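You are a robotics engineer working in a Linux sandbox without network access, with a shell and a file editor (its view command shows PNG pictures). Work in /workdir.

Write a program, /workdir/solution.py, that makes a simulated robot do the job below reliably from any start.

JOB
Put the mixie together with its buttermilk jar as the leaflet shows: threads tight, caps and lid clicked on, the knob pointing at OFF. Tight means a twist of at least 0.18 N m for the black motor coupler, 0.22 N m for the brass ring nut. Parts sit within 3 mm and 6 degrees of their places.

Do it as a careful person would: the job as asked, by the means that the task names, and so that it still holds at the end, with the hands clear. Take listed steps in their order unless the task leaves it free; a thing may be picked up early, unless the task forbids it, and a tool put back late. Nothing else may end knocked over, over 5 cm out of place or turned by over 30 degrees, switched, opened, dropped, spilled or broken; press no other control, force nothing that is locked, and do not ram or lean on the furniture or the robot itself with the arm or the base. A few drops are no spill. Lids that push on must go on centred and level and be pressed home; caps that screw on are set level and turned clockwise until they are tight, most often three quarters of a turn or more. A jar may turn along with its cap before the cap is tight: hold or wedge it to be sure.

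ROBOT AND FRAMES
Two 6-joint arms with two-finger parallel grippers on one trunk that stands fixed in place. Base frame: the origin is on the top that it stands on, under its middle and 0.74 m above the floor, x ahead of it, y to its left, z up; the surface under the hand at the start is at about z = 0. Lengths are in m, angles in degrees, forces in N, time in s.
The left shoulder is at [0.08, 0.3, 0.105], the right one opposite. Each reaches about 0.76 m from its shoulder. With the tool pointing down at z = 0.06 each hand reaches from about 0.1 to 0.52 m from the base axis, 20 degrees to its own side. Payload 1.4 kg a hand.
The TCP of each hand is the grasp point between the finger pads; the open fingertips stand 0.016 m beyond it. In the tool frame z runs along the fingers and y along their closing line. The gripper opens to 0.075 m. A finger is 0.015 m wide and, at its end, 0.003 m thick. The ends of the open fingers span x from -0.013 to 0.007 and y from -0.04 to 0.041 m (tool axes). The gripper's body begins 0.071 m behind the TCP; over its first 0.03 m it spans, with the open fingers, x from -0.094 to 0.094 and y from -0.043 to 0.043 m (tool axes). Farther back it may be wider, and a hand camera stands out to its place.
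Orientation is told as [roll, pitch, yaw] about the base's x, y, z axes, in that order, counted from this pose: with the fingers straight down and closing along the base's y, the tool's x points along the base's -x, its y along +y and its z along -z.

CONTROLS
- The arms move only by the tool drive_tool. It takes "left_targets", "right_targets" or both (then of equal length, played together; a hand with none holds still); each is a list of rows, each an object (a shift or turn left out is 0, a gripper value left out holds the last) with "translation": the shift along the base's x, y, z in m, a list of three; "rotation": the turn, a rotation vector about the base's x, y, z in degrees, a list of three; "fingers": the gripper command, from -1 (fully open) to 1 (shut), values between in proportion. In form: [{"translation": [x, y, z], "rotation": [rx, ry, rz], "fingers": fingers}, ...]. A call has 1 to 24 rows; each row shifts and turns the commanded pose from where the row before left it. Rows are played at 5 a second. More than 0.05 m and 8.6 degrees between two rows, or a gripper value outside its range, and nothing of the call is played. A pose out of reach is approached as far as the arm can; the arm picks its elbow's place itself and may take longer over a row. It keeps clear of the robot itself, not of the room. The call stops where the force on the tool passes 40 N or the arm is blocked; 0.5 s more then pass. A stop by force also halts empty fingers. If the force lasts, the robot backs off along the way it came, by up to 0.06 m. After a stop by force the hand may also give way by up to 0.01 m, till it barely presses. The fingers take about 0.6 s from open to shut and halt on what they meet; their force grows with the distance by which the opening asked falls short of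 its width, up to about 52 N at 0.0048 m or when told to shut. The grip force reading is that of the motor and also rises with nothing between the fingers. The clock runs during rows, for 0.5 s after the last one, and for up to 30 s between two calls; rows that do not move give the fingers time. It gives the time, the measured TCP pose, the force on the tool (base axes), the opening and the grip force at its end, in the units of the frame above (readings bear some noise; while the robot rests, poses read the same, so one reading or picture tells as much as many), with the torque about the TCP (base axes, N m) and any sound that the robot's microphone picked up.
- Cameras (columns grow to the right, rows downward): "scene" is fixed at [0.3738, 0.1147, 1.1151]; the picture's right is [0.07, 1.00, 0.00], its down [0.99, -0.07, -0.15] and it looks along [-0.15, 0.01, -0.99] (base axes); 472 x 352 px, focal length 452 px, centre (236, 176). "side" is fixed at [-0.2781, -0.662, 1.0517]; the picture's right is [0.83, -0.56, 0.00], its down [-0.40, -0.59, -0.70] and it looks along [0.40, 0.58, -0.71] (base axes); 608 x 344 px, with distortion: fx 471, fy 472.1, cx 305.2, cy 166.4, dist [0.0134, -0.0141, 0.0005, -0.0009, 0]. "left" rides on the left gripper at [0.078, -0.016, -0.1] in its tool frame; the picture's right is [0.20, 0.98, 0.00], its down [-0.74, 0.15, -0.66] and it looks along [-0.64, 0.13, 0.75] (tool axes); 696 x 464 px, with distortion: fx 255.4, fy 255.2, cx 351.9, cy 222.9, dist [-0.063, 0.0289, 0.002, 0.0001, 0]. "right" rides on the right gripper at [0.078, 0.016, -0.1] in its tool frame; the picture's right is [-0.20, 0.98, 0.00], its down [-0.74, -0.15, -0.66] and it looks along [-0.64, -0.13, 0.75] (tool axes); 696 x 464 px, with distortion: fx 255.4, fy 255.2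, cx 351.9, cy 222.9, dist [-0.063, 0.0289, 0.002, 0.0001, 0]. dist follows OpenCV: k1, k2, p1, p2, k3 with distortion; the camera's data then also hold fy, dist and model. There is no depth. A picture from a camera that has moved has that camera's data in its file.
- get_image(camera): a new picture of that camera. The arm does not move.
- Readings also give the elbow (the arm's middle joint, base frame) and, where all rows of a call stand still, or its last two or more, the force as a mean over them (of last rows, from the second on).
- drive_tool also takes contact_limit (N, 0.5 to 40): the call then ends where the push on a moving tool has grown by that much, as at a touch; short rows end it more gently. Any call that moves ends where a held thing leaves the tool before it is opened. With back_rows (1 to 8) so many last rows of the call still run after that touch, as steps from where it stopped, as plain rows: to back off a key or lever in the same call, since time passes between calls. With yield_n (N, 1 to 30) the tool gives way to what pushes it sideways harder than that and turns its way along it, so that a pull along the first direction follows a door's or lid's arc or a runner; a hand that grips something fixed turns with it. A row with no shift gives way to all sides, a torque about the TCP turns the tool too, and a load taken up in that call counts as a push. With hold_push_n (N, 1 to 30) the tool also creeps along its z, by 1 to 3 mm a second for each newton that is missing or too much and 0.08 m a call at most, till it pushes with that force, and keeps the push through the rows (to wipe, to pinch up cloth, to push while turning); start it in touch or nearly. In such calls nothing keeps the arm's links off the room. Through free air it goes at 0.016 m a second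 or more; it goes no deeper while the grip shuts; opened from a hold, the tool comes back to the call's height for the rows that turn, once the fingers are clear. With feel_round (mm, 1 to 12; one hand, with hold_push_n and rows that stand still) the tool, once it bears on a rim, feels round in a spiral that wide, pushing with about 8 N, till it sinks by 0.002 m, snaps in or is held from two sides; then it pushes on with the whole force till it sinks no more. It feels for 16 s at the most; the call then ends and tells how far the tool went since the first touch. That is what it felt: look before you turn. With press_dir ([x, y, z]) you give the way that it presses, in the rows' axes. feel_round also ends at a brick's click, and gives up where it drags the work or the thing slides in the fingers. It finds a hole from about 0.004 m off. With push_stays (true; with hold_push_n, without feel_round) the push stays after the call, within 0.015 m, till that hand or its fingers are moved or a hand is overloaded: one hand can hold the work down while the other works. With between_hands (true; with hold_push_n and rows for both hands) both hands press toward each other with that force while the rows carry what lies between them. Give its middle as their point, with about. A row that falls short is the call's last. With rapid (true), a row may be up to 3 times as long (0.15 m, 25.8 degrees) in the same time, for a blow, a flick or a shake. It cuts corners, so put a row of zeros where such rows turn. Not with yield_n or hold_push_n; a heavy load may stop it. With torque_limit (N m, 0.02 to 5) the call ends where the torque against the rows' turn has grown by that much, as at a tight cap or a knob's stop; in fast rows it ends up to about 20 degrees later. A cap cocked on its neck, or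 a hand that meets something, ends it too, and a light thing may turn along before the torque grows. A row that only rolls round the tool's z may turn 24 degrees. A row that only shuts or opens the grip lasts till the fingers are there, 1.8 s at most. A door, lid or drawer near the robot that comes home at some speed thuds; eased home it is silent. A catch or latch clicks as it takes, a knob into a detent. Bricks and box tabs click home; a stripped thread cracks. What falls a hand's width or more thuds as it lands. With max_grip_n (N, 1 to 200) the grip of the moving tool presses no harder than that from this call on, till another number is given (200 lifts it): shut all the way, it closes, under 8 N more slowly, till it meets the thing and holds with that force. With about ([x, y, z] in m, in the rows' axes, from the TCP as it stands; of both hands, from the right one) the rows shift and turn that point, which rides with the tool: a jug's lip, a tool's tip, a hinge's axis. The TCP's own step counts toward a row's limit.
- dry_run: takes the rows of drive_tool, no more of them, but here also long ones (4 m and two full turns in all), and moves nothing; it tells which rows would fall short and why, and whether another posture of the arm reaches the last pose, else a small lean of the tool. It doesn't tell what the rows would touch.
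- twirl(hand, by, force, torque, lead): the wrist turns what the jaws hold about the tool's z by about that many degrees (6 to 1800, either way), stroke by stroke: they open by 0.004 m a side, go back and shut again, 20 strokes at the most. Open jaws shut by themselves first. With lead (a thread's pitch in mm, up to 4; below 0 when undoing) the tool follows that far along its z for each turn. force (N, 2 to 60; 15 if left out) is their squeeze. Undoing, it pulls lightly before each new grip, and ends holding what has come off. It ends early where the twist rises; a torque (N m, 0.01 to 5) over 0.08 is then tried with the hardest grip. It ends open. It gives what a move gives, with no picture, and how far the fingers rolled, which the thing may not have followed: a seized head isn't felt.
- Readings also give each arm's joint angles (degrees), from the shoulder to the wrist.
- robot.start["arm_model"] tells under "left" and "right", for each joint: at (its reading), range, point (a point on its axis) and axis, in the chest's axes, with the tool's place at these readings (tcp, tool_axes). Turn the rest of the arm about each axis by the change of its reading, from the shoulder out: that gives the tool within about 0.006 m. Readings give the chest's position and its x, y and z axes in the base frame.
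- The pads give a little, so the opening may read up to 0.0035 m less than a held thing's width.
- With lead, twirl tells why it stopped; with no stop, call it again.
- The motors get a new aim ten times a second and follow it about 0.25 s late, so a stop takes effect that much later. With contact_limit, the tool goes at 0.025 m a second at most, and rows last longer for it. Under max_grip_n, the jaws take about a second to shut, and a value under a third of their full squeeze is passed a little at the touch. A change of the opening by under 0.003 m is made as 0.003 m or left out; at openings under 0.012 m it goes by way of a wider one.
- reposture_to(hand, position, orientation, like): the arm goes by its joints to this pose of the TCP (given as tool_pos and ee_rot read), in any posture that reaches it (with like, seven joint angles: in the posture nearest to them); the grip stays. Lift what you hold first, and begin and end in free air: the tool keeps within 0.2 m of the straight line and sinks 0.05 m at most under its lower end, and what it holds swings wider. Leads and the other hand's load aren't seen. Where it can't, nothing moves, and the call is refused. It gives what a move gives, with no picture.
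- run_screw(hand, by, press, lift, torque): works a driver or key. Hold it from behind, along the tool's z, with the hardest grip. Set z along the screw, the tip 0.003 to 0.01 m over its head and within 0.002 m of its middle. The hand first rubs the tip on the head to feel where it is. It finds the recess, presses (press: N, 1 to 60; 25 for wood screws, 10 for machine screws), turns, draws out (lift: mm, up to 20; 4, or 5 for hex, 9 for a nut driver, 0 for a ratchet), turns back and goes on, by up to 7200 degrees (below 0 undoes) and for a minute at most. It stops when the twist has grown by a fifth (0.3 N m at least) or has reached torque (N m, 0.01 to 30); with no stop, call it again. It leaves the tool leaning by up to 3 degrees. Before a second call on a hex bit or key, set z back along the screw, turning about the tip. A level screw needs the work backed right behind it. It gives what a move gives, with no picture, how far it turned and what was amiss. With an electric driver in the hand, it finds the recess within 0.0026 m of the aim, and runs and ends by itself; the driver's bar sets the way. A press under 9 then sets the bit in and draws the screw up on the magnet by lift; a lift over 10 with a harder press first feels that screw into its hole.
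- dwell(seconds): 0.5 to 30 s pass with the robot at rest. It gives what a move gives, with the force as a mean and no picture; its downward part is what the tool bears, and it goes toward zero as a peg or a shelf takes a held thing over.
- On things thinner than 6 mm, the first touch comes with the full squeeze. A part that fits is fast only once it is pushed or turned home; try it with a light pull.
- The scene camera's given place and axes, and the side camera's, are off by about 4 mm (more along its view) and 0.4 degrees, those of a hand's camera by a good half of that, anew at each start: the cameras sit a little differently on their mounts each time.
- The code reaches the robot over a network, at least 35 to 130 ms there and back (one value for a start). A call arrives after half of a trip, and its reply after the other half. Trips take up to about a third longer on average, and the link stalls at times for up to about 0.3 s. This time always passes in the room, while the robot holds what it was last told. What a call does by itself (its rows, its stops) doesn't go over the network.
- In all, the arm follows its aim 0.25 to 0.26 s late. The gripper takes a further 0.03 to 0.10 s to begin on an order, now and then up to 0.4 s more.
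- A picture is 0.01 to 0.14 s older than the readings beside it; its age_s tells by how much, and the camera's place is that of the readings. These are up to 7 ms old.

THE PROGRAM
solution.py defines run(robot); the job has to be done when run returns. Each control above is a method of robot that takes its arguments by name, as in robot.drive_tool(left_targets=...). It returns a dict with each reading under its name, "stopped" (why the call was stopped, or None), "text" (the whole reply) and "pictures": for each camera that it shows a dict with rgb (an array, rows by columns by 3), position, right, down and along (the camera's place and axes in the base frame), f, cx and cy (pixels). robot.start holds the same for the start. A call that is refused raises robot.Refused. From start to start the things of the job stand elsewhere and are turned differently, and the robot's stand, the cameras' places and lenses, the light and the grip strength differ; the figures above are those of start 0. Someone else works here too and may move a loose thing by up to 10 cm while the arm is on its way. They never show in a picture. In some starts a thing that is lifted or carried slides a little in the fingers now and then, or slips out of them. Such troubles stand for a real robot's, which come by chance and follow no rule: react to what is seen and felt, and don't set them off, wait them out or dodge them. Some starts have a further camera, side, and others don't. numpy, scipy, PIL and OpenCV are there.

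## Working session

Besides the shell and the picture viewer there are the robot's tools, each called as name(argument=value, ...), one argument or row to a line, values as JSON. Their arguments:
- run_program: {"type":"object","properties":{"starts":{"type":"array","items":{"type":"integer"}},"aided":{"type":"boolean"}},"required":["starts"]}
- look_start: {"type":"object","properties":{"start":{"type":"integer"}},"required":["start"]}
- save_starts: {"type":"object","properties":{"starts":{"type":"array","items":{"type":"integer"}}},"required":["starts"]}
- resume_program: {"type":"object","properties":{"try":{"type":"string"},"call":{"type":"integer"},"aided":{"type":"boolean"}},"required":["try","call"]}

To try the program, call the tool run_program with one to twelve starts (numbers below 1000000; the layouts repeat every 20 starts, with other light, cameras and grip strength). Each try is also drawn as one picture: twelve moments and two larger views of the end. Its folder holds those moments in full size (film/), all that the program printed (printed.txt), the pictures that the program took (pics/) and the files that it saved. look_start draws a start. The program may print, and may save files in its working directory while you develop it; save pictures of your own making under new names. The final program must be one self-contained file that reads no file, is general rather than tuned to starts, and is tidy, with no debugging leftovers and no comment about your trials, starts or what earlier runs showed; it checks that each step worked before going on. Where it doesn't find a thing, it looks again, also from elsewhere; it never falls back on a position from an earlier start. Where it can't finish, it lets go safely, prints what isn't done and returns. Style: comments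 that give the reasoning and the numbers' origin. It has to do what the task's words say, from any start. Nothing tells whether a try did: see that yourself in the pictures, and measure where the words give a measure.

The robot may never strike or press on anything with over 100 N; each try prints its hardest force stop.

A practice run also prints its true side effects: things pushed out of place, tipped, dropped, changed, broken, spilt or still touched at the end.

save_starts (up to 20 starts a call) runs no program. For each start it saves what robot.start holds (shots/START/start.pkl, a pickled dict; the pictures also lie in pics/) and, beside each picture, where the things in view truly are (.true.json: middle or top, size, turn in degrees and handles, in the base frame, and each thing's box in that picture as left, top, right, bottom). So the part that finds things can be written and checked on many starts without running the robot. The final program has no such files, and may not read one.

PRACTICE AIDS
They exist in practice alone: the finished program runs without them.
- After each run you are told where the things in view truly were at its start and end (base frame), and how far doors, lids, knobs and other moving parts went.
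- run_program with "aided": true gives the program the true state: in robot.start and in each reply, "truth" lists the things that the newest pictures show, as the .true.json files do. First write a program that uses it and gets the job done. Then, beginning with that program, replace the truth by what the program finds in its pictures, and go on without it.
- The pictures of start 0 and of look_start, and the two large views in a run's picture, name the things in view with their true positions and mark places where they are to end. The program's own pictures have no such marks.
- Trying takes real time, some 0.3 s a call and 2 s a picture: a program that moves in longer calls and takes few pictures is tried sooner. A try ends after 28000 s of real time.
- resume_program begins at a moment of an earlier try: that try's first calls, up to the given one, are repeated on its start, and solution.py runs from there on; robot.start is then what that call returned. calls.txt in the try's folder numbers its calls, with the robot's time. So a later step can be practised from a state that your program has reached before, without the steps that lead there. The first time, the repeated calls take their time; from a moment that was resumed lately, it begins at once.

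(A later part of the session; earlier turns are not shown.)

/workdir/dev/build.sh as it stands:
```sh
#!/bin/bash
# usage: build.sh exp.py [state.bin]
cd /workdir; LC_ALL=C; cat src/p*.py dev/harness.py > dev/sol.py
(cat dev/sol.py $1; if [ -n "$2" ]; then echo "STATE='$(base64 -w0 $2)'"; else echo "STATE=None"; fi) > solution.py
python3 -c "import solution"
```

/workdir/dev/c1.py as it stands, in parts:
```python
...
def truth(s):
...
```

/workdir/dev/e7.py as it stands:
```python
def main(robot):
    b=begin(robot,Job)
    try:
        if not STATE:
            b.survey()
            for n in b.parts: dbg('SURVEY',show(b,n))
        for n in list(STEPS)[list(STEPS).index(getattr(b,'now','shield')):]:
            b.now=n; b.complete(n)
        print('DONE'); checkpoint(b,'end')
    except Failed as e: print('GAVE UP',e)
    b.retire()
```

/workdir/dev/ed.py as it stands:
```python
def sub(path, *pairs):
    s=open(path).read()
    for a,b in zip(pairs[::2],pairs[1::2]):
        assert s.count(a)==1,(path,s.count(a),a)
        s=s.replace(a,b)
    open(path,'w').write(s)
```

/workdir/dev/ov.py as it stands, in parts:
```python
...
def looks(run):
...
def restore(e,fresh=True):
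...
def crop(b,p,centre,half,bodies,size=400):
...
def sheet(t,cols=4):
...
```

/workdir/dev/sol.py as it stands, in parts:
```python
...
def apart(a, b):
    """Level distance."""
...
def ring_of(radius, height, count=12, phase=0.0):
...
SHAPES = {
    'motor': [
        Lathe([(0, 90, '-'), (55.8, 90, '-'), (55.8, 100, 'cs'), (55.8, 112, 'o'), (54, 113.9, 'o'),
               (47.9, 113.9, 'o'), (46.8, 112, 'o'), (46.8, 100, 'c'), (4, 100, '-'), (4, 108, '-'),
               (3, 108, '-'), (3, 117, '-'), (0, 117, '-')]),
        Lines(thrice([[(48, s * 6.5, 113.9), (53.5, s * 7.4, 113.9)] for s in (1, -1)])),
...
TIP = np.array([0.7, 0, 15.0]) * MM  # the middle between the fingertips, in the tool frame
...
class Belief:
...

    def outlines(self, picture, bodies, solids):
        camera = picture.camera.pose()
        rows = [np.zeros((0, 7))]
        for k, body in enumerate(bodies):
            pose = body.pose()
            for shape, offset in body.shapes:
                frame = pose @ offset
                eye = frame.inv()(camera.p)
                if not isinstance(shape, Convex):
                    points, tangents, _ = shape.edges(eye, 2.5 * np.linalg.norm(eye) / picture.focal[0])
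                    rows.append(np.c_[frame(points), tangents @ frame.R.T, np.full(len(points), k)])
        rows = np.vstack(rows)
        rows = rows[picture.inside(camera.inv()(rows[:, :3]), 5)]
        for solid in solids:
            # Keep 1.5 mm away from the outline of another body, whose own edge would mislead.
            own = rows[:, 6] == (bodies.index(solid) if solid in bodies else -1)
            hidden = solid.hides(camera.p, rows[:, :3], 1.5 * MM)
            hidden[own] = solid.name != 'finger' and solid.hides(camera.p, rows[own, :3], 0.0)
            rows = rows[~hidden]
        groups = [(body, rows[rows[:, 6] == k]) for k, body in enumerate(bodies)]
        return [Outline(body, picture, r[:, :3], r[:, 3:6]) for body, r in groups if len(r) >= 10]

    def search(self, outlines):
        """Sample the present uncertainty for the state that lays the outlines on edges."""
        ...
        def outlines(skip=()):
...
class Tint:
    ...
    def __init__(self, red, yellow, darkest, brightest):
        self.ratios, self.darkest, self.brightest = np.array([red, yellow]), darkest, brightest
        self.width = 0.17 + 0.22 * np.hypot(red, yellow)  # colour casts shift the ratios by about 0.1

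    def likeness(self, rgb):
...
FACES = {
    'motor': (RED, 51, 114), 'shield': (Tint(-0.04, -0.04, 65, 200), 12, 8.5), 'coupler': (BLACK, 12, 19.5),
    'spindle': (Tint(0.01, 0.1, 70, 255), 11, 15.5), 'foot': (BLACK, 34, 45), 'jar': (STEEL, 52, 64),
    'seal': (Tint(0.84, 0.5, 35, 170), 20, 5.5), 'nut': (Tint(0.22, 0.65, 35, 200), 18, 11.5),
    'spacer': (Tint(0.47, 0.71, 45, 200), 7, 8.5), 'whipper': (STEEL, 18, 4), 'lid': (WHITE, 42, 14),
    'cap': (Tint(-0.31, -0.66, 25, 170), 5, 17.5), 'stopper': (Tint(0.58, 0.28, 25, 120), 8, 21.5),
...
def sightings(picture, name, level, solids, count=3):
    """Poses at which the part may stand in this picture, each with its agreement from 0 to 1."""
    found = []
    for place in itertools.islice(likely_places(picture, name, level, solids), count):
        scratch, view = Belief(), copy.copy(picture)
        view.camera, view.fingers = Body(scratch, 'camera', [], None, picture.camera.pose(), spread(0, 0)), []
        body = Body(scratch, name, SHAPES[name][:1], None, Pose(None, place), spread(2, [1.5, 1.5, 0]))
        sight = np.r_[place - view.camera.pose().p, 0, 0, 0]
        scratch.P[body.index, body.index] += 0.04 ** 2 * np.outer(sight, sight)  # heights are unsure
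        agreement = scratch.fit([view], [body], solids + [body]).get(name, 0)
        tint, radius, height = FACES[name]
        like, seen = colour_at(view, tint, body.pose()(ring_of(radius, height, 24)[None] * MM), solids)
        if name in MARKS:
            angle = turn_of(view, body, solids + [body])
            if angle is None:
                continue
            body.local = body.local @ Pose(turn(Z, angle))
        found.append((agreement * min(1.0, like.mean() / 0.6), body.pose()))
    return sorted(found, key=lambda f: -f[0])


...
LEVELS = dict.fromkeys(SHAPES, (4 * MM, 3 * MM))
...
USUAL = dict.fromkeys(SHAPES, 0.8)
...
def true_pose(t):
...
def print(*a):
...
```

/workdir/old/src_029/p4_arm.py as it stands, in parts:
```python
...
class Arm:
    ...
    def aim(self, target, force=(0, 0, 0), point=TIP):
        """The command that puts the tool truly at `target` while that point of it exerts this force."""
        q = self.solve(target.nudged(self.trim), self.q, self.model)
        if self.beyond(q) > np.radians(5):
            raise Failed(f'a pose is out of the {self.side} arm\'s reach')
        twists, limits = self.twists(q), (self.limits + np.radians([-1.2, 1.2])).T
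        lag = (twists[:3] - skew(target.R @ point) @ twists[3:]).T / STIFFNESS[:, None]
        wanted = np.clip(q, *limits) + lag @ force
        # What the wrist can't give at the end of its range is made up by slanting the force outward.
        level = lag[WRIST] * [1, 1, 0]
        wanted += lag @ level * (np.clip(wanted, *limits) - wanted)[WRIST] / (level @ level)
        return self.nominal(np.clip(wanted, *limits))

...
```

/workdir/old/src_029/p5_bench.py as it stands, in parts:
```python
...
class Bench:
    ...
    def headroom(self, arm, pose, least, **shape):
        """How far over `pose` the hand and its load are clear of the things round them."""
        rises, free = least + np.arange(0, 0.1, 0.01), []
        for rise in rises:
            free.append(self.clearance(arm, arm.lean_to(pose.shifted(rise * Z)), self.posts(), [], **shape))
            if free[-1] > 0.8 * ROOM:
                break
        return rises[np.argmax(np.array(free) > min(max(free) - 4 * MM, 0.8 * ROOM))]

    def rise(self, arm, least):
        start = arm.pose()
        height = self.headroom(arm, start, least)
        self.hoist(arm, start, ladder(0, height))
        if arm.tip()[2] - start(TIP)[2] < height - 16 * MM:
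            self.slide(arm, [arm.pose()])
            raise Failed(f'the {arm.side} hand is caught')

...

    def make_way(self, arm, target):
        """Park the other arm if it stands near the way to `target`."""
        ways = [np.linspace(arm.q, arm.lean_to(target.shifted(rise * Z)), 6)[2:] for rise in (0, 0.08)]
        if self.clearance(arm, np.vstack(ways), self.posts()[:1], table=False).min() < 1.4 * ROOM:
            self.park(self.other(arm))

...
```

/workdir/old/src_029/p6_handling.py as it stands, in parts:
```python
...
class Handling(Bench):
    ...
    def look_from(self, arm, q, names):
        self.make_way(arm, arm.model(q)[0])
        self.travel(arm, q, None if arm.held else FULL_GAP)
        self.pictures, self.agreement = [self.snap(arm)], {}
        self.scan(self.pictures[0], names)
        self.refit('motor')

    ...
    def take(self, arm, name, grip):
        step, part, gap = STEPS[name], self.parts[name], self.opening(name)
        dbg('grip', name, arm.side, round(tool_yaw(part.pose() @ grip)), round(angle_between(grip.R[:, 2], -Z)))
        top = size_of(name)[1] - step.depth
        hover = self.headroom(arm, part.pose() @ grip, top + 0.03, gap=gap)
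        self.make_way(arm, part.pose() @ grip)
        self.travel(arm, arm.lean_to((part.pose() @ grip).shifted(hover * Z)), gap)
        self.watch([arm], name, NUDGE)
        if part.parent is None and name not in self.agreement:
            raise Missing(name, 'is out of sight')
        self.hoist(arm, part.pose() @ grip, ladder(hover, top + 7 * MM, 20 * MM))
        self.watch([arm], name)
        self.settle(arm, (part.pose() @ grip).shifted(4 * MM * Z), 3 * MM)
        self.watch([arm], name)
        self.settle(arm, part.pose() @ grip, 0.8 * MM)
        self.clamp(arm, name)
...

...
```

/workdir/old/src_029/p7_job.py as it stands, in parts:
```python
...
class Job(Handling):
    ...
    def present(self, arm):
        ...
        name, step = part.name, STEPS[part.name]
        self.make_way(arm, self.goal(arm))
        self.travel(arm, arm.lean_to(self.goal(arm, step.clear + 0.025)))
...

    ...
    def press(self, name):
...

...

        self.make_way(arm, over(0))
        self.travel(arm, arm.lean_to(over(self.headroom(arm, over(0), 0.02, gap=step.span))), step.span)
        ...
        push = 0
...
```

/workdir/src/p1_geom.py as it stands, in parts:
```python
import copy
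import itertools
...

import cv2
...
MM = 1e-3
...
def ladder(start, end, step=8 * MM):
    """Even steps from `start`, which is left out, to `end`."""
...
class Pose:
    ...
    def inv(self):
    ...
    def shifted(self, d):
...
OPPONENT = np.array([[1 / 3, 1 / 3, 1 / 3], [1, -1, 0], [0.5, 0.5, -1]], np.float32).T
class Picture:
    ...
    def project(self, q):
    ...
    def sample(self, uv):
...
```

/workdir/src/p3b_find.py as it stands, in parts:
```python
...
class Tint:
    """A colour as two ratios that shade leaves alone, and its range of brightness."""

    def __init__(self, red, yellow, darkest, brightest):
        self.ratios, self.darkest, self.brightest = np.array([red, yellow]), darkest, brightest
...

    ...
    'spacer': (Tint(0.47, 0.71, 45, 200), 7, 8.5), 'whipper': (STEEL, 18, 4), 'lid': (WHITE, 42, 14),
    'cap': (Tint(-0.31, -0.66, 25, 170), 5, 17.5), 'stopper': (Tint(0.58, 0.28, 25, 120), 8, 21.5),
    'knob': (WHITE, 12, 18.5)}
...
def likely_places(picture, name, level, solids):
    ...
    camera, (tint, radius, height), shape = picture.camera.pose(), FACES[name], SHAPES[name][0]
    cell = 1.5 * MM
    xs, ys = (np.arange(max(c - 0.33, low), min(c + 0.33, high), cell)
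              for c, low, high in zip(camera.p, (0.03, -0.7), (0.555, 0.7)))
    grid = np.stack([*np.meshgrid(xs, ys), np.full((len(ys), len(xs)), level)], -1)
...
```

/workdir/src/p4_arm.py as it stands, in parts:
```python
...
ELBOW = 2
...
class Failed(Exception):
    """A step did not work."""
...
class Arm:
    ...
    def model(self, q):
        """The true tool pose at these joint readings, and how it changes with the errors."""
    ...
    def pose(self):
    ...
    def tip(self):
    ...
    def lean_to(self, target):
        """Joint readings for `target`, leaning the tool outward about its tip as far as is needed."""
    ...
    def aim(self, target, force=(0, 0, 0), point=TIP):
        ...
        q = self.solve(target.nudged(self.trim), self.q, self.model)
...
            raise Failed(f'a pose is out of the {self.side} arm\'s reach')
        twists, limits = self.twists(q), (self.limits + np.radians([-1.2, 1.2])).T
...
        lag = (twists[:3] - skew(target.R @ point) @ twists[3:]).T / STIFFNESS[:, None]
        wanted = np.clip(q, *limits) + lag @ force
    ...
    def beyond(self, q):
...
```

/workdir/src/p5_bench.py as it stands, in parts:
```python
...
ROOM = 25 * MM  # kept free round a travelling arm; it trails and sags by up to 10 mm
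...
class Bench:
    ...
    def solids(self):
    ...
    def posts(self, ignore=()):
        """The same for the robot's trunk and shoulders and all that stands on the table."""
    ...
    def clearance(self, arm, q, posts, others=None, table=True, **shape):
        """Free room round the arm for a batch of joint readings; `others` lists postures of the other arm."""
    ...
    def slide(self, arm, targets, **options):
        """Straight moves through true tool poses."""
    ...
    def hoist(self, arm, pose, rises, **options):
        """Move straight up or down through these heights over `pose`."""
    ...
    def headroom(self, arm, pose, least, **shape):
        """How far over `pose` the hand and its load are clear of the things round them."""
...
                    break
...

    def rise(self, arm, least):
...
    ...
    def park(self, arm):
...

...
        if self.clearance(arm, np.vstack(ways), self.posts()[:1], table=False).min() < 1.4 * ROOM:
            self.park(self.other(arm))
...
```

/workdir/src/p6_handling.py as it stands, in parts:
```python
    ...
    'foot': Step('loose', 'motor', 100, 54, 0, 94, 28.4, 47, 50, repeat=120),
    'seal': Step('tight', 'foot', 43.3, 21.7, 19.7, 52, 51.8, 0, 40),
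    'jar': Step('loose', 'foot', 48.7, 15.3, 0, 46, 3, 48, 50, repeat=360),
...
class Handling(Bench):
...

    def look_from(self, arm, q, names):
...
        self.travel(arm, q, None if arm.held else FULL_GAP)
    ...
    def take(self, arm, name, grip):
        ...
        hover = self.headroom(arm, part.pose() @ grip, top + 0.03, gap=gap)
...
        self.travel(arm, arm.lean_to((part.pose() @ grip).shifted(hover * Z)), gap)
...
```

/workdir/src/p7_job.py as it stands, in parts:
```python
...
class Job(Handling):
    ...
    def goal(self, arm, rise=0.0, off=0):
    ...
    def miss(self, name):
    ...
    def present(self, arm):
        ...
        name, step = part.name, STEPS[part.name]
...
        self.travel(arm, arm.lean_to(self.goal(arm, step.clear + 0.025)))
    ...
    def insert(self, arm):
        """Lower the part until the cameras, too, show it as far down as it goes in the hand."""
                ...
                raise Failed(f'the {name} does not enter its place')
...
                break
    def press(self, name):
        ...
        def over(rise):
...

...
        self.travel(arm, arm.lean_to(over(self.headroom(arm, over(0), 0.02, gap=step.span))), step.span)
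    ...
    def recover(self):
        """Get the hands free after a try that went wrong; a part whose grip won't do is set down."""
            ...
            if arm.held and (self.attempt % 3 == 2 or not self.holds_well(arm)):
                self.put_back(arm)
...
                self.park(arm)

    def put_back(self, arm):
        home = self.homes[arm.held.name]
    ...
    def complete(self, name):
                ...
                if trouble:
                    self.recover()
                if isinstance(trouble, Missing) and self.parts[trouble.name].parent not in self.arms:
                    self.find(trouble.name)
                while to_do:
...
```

```bash
cd /workdir; python3 - <<'E'
import sys; sys.path.insert(0,'dev')
from ed import sub
sub('src/p1_geom.py',"import itertools\n","import itertools\nfrom contextlib import suppress\n")
sub('src/p4_arm.py',"""        if self.beyond(q) > np.radians(5):
            raise Failed(f'a pose is out of the {self.side} arm\\'s reach')
        twists, limits = self.twists(q), (self.limits + np.radians([-1.2, 1.2])).T
""","""        if self.beyond(q) > max(self.beyond(self.q), 0) + np.radians(5):
            raise Failed(f'a pose is out of the {self.side} arm\\'s reach')
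        twists, limits = self.twists(q), (self.limits + np.radians([-1.2, 1.2])).T
        limits[0, ELBOW] = min(limits[0, ELBOW], self.q[ELBOW])
""")
sub('src/p5_bench.py','''    def make_way(self, arm, target):
        """Park the other arm if it stands near the way to `target`."""
        ways = [np.linspace(arm.q, arm.lean_to(target.shifted(rise * Z)), 6)[2:] for rise in (0, 0.08)]
''','''    def make_way(self, arm, q):
        """Park the other arm if it stands near the way to these joint readings, or to a place above them."""
        up = np.linalg.pinv(arm.twists(q)[:3]) @ Z
        ways = [np.linspace(arm.q, q + rise * up, 6)[2:] for rise in (0, 0.08)]
''',
"""        for rise in rises:
            free.append(self.clearance(arm, arm.lean_to(pose.shifted(rise * Z)), self.posts(), [], **shape))
            if free[-1] > 0.8 * ROOM:
                break
        return rises[np.argmax(np.array(free) > min(max(free) - 4 * MM, 0.8 * ROOM))]
""","""        with suppress(Failed):  # the arm's reach may end before that
            for k, rise in enumerate(rises):
                free[k] = self.clearance(arm, arm.lean_to(pose.shifted(rise * Z)), self.posts(), [], **shape)
                if free[k] > 0.8 * ROOM:
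                    break
        return rises[np.argmax(free > min(free.max() - 4 * MM, 0.8 * ROOM))]
""",
"rises, free = least + np.arange(0, 0.1, 0.01), []","rises, free = least + 0.01 * np.arange(10), np.full(10, -np.inf)",
"""        height = self.headroom(arm, start, least)
        self.hoist(arm, start, ladder(0, height))
        if arm.tip()[2] - start(TIP)[2] < height - 16 * MM:
""","""        way = []
        with suppress(Failed):  # as far as the arm reaches
            for height in ladder(0, self.headroom(arm, start, least)):
                way.append(arm.model(arm.lean_to(start.shifted(height * Z)))[0])
        self.slide(arm, way)
        if way and arm.tip()[2] < way[-1](TIP)[2] - 16 * MM:
""")
sub('src/p5_bench.py',"""        start = arm.pose()
        way = []
""","""        start, way = arm.pose(), []
""")
sub('src/p6_handling.py',"""    def look_from(self, arm, q, names):
        self.make_way(arm, arm.model(q)[0])""","""    def look_from(self, arm, q, names):
        self.make_way(arm, q)""",
"self.make_way(arm, part.pose() @ grip)","self.make_way(arm, arm.lean_to(part.pose() @ grip))",
"self.make_way(arm, arm.model(q)[0])","self.make_way(arm, q)")
sub('src/p7_job.py',"self.make_way(arm, self.goal(arm))","self.make_way(arm, arm.lean_to(self.goal(arm)))",
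"self.make_way(arm, over(0))","self.make_way(arm, arm.lean_to(over(0)))",
"""                self.put_back(arm)

    def put_back""","""                self.put_back(arm)
            if not arm.held and self.attempt % 3 == 2:  # a fresh start from elsewhere
                self.park(arm)

    def put_back""",
"""            try:
                self.recover()
                if arm.held:""","""            try:
                with suppress(Failed):
                    self.recover()
                if arm.held:""")
E
dev/build.sh dev/e7.py; python3 /tmp/a.py 2>&1 | grep "<"
dev/at 030_start142 "cap does not enter" 30 0 200 1 | grep -E "look|lower|miss|JUMP|##" | cut -c1-210; echo;  dev/at 030_start150 "spindle is not where" 5 32 200 1 | grep -E "look|lower|miss|JUMP|##|sight|FIND|grip s" | cut -c1-190
```

```text
play < drive < travel < look_from < read_heading < <module> 'NoneType' object has no attribute 'drive_tool'
play < drive < travel < look_from < read_heading < <module> 'NoneType' object has no attribute 'drive_tool'
look 660 cap:0.89 jar:0.73 foot:0.65 moto:0.74 whip:0.54 fing:0.86 nut:0.68 | cap [346.2 109.2 197.6] tilt[0.5 0] yaw 32.7 rel [1.1 0.7 197.9] TRUE [343 110 197] top 214 tilt 1 yaw 30.0
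miss [0.2 0.5 12.3]
lower [3 -1.7 9.8] 0 2
lower [3.3 -1.9 9.8] 0 3
lower [2.8 -1.7 9] 4 7
lower [2.9 -2.9 8.4] 8 10
look 669 cap:0.89 jar:0.65 foot:0.58 moto:0.71 whip:0.66 fing:0.87 nut:0.68 | cap [349.1 105.7 195.7] tilt[-0.1 0.7] yaw 31.7 rel [4.9 -2.7 195.9] TRUE [346 106 195] top 212 tilt 1 yaw 29.0
## cap: the cap does not enter its place

look 253 spin:0.07 lid:0.98 fing:0.88 | spindle [502 -12.1 -0.1] tilt[-0 -0] yaw 0.1 TRUE [242 -225 4] top 80 tilt 0 yaw 0.0
JUMP spindle 1
JUMP spindle 2.5
## spindle: the spindle is not where it was
FIND spindle
look 257 lid:0.98 spin:0.28 fing:0.94 | motor [311.2 101.8 0.1] tilt[0.2 -0] yaw 6.3 TRUE [321.8 104.1 0] top 117 tilt 0 yaw 6.0
look 260 lid:0.88 whip:0.88 nut:0.75 stop:0.78 cap:0.81 spin:0.23 fing:0.89 | motor [311.2 101.8 0.1] tilt[0.2 -0] yaw 6.3 TRUE [321.8 104.1 0] top 117 tilt 0 yaw 6.0
look 262 moto:0.83 knob:0.93 spac:0.91 coup:0.78 shie:0.85 spin:0.34 fing:0.92 | motor [311.1 101.9 0.1] tilt[0.2 -0] yaw 6.3 TRUE [321.8 104.1 0] top 117 tilt 0 yaw 6.0
sight spindle 0.77 [229.4 -228 3.6] 0 []
look 264 moto:0.78 lid:0.91 whip:0.88 nut:0.82 coup:0.68 shie:0.73 cap:0.87 spin:0.69 fing:0.75 | motor [311.1 101.9 0.1] tilt[0.2 -0] yaw 6.3 TRUE [321.8 104.1 0] top 117 tilt 0 yaw 6.0
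look 266 moto:0.87 seal:0.83 spac:0.85 nut:0.84 coup:0.71 shie:0.87 fing:0.91 | motor [311.2 101.9 0.1] tilt[0.2 0] yaw 6.2 TRUE [321.8 104.1 0] top 117 tilt 0 yaw 6.0
look 268 lid:0.75 whip:0.86 stop:0.76 cap:0.86 spin:0.72 fing:0.81 | lid [429.7 -113.7 3.5] tilt[-0.1 -0.2] yaw -0.7 TRUE [442 -110 4] top 31 tilt 0 yaw 0.0
```

```bash
cd /workdir; grep -nE "sight spindle|adopt spindle|FIND spindle|## spindle" runs/030_start150/calls.log | cut -c1-90; grep -B2 -A1 -m1 "adopt spindle" runs/030_start150/calls.log | cut -c1-60;  grep -c FIND runs/0{29,30}_*/calls.log | grep -v ":0" | cut -c6-17,28- | tr '\n' ' '
```

```text
71:#  sight spindle 0.77 [ 225. -219.6 0.2] 0 []
72:#  adopt spindle
89:#  FIND spindle
97:#  sight spindle 0.72 [ 229.1 -226.9 2.2] 0 []
110:#  sight spindle 0.74 [ 227.7 -229.4 3. ] 0 []
124:#  sight spindle 0.76 [ 226.3 -226.6 4.2] 0 []
129:#  sight spindle 0.8 [ 229.2 -227.6 4.8] 0 []
154:#  sight spindle 0.86 [500.7 -9.2 2.8] 0 []
155:#  adopt spindle
532:## spindle: the spindle is not where it was
535:#  FIND spindle
552:#  sight spindle 0.77 [ 229.4 -228. 3.6] 0 []
553:#  adopt spindle
572:#  sight spindle 0.75 [ 229. -227. 4.] 0 []
595:#  sight spindle 0.72 [ 229.1 -225.8 1.4] 0 []
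604:#  sight spindle 0.86 [503.7 -12.1 1. ] 0 []
605:#  adopt spindle
618:#  sight spindle 0.76 [ 229.2 -226.6 4.5] 0 []
641:## spindle: the spindle is not where it was
644:#  FIND spindle
668:#  sight spindle 0.72 [ 226.7 -227. 3.9] 0 []
669:#  adopt spindle
689:#  sight spindle 0.72 [ 229.5 -227.4 4. ] 0 []
703:#  sight spindle 0.73 [ 229.1 -225.7 2. ] 0 []
724:#  sight spindle 0.78 [ 229. -226.5 4.7] 0 []
#  sight cap 1.16 [ 332.6 -236.9 1.3] 0 []
#  sight spindle 0.77 [ 225. -219.6 0.2] 0 []
#  adopt spindle
#  sight shield 0.72 [218.4 -59.2 5.9] 0 []
029_start120:1 029_start121:1 029_start124:1 029_start125:1 029_start127:2 029_start133:1 029_start139:1 030_start133:2 030_start150:4 
```

```bash
cd /workdir; cat > /tmp/a.py <<'E'
import sys; sys.path.insert(0,'/workdir/dev')
from ov import *
L=open('/workdir/runs/030_start150/calls.log').read().split('\n')
ns=[int([l for l in L[:k] if ' image ' in l][-1].split()[0]) for k in (124,129,154)]
t=[]
for e in looks('030_start150'):
    if e['n'] in ns:
        b,ps=restore(e); p=ps[0]
        f=sightings(p,'spindle',.004,[s for s in b.solids() if s.name!='spindle']); print(e['n'],[(round(a,2),q.p*1e3) for a,q in f])
        b.parts['spindle'].local=f[0][1]
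        c=p.sample(p.project(p.camera.pose().inv()(f[0][1](ring_of(11,15.5,24)[None]*MM))))[0]@OPPONENT; print(np.median(c[:,0]),(np.median(c[:,1:]/(c[:,:1]+10),0)*100))
        t+=list(crop(b,p,f[0][1](Z*.03),.06,[b.parts['spindle']],250))
    if e['n']>max(ns): break
sheet(t,6)
E
python3 /tmp/a.py
```

```text
39 [(np.float64(0.55), array([ 226.5, -226.7,    4.2]))]
88.58152 [-14.1  -3. ]
41 [(np.float64(0.58), array([ 229. , -227.7,    4.7])), (np.float64(0.31), array([ 170.3, -508.4,    1.5])), (np.float64(0.19), array([ 169. , -533.7,   -7.8]))]
83.91155 [-14.1  -2.3]
53 [(0.62, array([500.7,  -9.1,   2.8])), (0.0, array([183. ,  16.7,   4. ])), (np.float64(0.0), array([181.5,   0.2,   4. ]))]
70.83918 [-6.2  8.4]
```

View /workdir/pics/o.png

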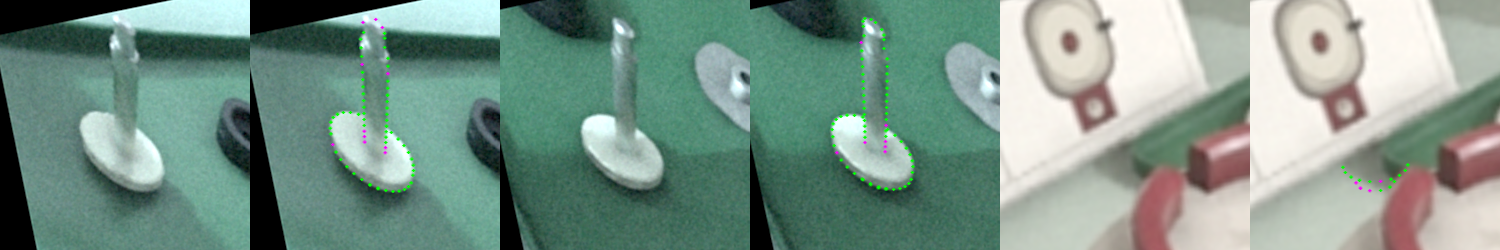

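```bash
cd /workdir; (cd dev; cp sol.py /tmp/sol_old.py); python3 - <<'E'
import sys; sys.path.insert(0,'dev')
from ed import sub
sub('src/p3b_find.py',"self.width = 0.17 + 0.22 * np.hypot(red, yellow)  # colour casts shift the ratios by about 0.1","self.width = 0.2 + 0.19 * np.hypot(red, yellow)  # colour casts shift each ratio by up to 0.15",
"""        found.append((agreement * min(1.0, like.mean() / 0.6), body.pose()))
""","""        # A short piece of outline fits on many things.
        whole, shown = (sum(len(o.uv) for o in scratch.outlines(view, [body], hiding + [body], margin))
                        for hiding, margin in (([], -999), (solids, 5)))
        found.append((agreement * min(1, like.mean() / 0.6) * min(1, 0.4 + shown / max(whole, 1)), body.pose()))
""")
sub('src/p3_belief.py',"def outlines(self, picture, bodies, solids):","def outlines(self, picture, bodies, solids, margin=5):","camera.inv()(rows[:, :3]), 5)]","camera.inv()(rows[:, :3]), margin)]")
E
dev/build.sh dev/e7.py
cat > dev/sv.py <<'E'
"""sv.py RUNS: quality of true and false sightings in the survey pictures"""
import sys; sys.path.insert(0,'/workdir/dev')
from ov import *
from multiprocessing import Pool
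def job(run):
    T={n:0 for n in SHAPES}; F={n:(0,'') for n in SHAPES}
    es=list(itertools.islice(looks(run),10)); truth=es[-1]['truth']
    for e in es:
        b,ps=restore(e); p=ps[0]; so=[s for s in b.solids() if s.name not in SHAPES]
        for n in SHAPES:
            for a,q in sightings(p,n,LEVELS[n][0],so):
                a/=USUAL[n]; t=e['truth'].get(n,truth[n])
                if apart(q.p,true_pose(t).p)<.033: T[n]=max(T[n],a)
                elif a>F[n][0]:
                    k=min(truth,key=lambda k:apart(true_pose(truth[k]).p,q.p)); F[n]=(a,k if apart(true_pose(truth[k]).p,q.p)<.05 else str((q.p[:2]*1e3).round()))
    return T,F
runs=sorted(sum((glob.glob(f'/workdir/runs/{r}*') for r in sys.argv[1:]),[])); runs=[r.split('/')[-1] for r in runs]
R=Pool(2).map(job,runs)
for n in SHAPES:
    t=sorted(r[0][n] for r in R); f=sorted((r[1][n] for r in R),reverse=True)
    print(n,'true',' '.join(f'{x:.2f}' for x in t[:3]+[t[len(t)//2]]),'false',' '.join(f'{a:.2f}@{w}' for a,w in f[:3]))
E
OMP_NUM_THREADS=1 timeout 570 python3 dev/sv.py 029 030
```

```text
motor true 0.92 0.94 1.10 1.20 false 0.00@ 0.00@ 0.00@
shield true 1.03 1.03 1.11 1.20 false 0.99@knob 0.98@knob 0.97@knob
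coupler true 0.90 0.95 0.95 1.04 false 0.64@[418. 241.] 0.63@[432. 407.] 0.61@[426. 386.]
spindle true 1.00 1.02 1.07 1.13 false 0.79@[549. -91.] 0.77@whipper 0.76@shield
foot true 1.11 1.11 1.12 1.24 false 0.03@[395.  16.] 0.01@[407.  10.] 0.00@[400.  15.]
seal true 1.06 1.09 1.10 1.17 false 0.52@[220.  25.] 0.51@stopper 0.49@[221.  50.]
jar true 1.10 1.13 1.16 1.33 false 1.05@lid 1.04@lid 1.01@lid
nut true 1.04 1.05 1.05 1.09 false 0.35@[ 270. -443.] 0.34@[ 214. -568.] 0.34@[ 244. -537.]
spacer true 1.00 1.05 1.06 1.13 false 1.05@foot 0.97@foot 0.94@foot
whipper true 1.16 1.18 1.18 1.25 false 0.78@knob 0.73@[480. 389.] 0.71@knob
cap true 1.19 1.19 1.20 1.24 false 0.32@[462. 396.] 0.00@ 0.00@
lid true 1.16 1.18 1.19 1.27 false 0.88@jar 0.86@lid 0.81@lid
stopper true 0.75 0.77 0.88 0.98 false 0.87@[537. 127.] 0.84@[526. 132.] 0.83@[537. 111.]
knob true 1.07 1.08 1.09 1.16 false 0.60@[541.  18.] 0.57@[499.  11.] 0.53@[ 544. -103.]
```

```bash
cd /workdir; cat > /tmp/a.py <<'E'
import sys; sys.path.insert(0,'/workdir/dev')
from ov import *
from multiprocessing import Pool
def job(run):
    o=[]
    for e in list(itertools.islice(looks(run),10))[5:]:
        b,ps=restore(e); p=ps[0]; so=[s for s in b.solids() if s.name not in SHAPES]
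        for a,q in sightings(p,'stopper',.004,so):
            if apart(q.p,true_pose(e['truth']['stopper']).p)<.033:
                rgb=p.sample(p.project(p.camera.pose().inv()(q(ring_of(8,21.5,24)[None]*MM))))[0]; c=rgb@OPPONENT
                o.append((round(a/.8,2),e['n'],round(FACES['stopper'][0].likeness(rgb).mean(),2),int(np.median(c[:,0])),*np.round(np.median(c[:,1:]/(c[:,:1]+10),0)*100).astype(int).tolist()))
    return sorted(o,reverse=True),run
runs=[r.split('/')[-1] for r in sorted(glob.glob('/workdir/runs/029*')+glob.glob('/workdir/runs/030*'))]
for o,r in sorted(Pool(2).map(job,runs))[:6]: print(r,' | '.join(' '.join(map(str,x)) for x in o[:3]))
E
OMP_NUM_THREADS=1 python3 /tmp/a.py
```

```text
030_start133 0.75 20 0.43 57 90 40 | 0.73 20 0.43 57 91 40 | 0.72 20 0.43 57 90 40
029_start133 0.77 20 0.43 57 90 40 | 0.75 20 0.43 57 90 40 | 0.74 20 0.44 57 90 40
029_start120 0.88 14 0.91 49 76 32 | 0.79 20 0.77 52 68 25 | 0.61 14 0.92 50 75 31
029_start124 0.88 20 0.74 45 74 34 | 0.87 14 0.9 42 74 37 | 0.84 20 0.75 45 74 34
029_start127 0.9 14 0.57 52 84 43 | 0.84 16 0.5 58 89 43 | 0.75 16 0.49 58 89 43
030_start142 0.93 20 0.8 50 80 35 | 0.92 20 0.8 50 80 35 | 0.89 14 0.82 42 78 37
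```

```bash
cd /workdir; python3 - <<'E'
import sys; sys.path.insert(0,'dev')
from ed import sub
sub('src/p3b_find.py',"def __init__(self, red, yellow, darkest, brightest):","def __init__(self, red, yellow, darkest, brightest, gloss=0.0):",
"self.width = 0.2 + 0.19 * np.hypot(red, yellow)  # colour","self.width = 0.2 + 0.19 * np.hypot(red, yellow) + gloss  # colour",
"Tint(0.58, 0.28, 25, 120)","Tint(0.66, 0.3, 25, 120, 0.08)",
"""    cell = 1.5 * MM
""","""    cell = 1.5 * MM  # the grid covers the table from the trunk to just short of the leaflet, whose drawings mislead
""","(0.555, 0.7)))","(0.515, 0.7)))")
E
dev/build.sh dev/e7.py; OMP_NUM_THREADS=1 timeout 570 python3 dev/sv.py 027 029 030 | grep -E "stopper|spindle|coupler|motor"; python3 dev/tz.py seal $(ls runs | grep ^030) 2>&1 | cut -c1-100 | head -12
```

```text
motor true 0.92 0.94 1.08 1.21 false 0.00@ 0.00@ 0.00@
coupler true 0.90 0.93 0.95 1.04 false 0.69@[420. 243.] 0.64@[418. 241.] 0.63@[432. 407.]
spindle true 1.00 1.01 1.03 1.13 false 0.83@knob 0.78@shield 0.77@whipper
seal true 1.06 1.08 1.09 1.17 false 0.54@[204.  66.] 0.52@[220.  25.] 0.51@stopper
stopper true 0.88 0.88 0.93 1.01 false 0.73@[467. 217.] 0.69@seal 0.68@[460. 108.]
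030_start133 386:43,50,-156 447:43,49,-156 552:43,48,-156
030_start135 356:44,50,-141 365:43,48,-141 416:43,49,-141 420:43,48,-141
030_start142 345:45,51,-159 356:43,48,-159 465:43,48,-162
030_start143 340:44,49,-171 485:43,48,-171
030_start145 324:43,49,-120 428:43,49,-123 454:43,48,-123 462:43,49,-123 470:43,48,-123 473:43,49,-1
030_start148 386:43,49,-93 480:43,49,-96 485:43,49,-93 524:43,49,-96 597:43,48,-96 634:43,48,-93 662
030_start149 361:45,51,-156 372:43,48,-156 466:43,48,-159
030_start150 477:43,49,-162 557:43,48,-162 568:43,48,-165 580:43,48,-162 586:43,48,-165
030_start151 353:44,49,-144 398:44,50,-144 402:44,49,-144 497:43,48,-144 515:43,48,-147
030_start152 343:44,49,-147 400:43,49,-147 445:43,49,-150 494:43,48,-150 516:43,48,-147 570:43,48,-1
030_start154 371:44,49,-144 509:44,49,-147 515:43,48,-147
030_start157 372:44,50,-156 423:44,49,-156 427:44,50,-156 473:44,50,-159 492:44,49,-159 528:43,48,-1
```

```bash
cd /workdir; cat > dev/sl.py <<'E'
import sys,glob,re
for d in sorted(sum((glob.glob(f'runs/{r}*') for r in sys.argv[1:]),[])):
    L=open(d+'/calls.log').read().split('\n'); cur=None; o=[]
    for l in L:
        m=re.search(r'CHECKPOINT (\w+)( down| over)?',l)
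        if m: cur=m[1]; ph=m[2]
        if cur=='seal' and ph==' over':
            if l.startswith('#  lower'): o.append(f"{float(l.split(']')[0].split()[-1]):.0f}/{l.split(']')[1].split()[0]}")
            if l.startswith('#  look'): m=re.search(r'rel \[.*? 1([\d.]+) ?\](?: TRUE \[.*? 1(\d+)\. ?\] top 1(\d+))?',l); o.append(f'<{m[1]} T{m[2]}-{m[3]}>')
    print(d[14:],' '.join(o[7:]))
E
python3 dev/sl.py 030; grep -h "TURN" runs/030_start152/calls.log | cut -c9- | tr '\n' ';'; python3 dev/tr.py jar 030_start152 | cut -c1-400
```

```text
133 0/8 -0/12 -0/16 -0/20 -3/24 -4/24 <44.2 T43-50>
135 -0/12 -1/16 -1/20 -3/24 <44.8 T44-50> -3/24 -4/24 <43.7 T43-48>
142 1/12 0/16 0/20 -2/24 <45.9 T45-51> -3/24 -5/24 <43.5 T43-48>
143 -0/12 -1/12 -2/16 -2/20 -4/24 <44. T44-49>
145 9/12 2/16 -3/16 <43.5 T43-49>
148 -2/12 <43.8 T43-49>
149 0/12 0/16 -0/20 -2/24 <45.7 T45-51> -4/24 <43.5 T43-48>
150 <43.7 T43-49>
151 -0/12 -1/12 -2/16 -2/20 -4/24 <44.3 T44-49>
152 -1/12 -1/16 -2/20 -4/24 <43.9 T44-49>
154 10/16 3/20 -2/20 -3/20 -4/24 <44.4 T44-49>
157 -1/12 -2/16 -2/20 -4/24 <44.1 T44-50>
0.0 37;0.0 17;0.0 37;-94.5 30;0.0 36;0.0 44;0.0 39;030_start152 366:-169 373:-171 378:-172 385:-171 439:-172 445:-173 476:-174 516:-171 540:-80 564:-82 579:-83 580:-82 589:-83 712:-82
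```

```bash
cd /workdir; python3 - <<'E'
import sys; sys.path.insert(0,'dev')
from ed import sub
sub('src/p7_job.py',"if step.fit != 'tight' or self.miss(name)[2] < 0.5 * MM:","if step.fit != 'tight' or again and self.miss(name)[2] < 0.5 * MM:")
sub('src/p6_handling.py',"'foot', 43.3, 21.7, 19.7, 52,","'foot', 43, 22, 20, 52,")
E
dev/build.sh dev/e7.py; python3 dev/final.py; python3 -c "import solution"; cp solution.py old/final_031.py; cp -r src old/src_031
```

```text
/workdir/solution.py 1960 lines
```

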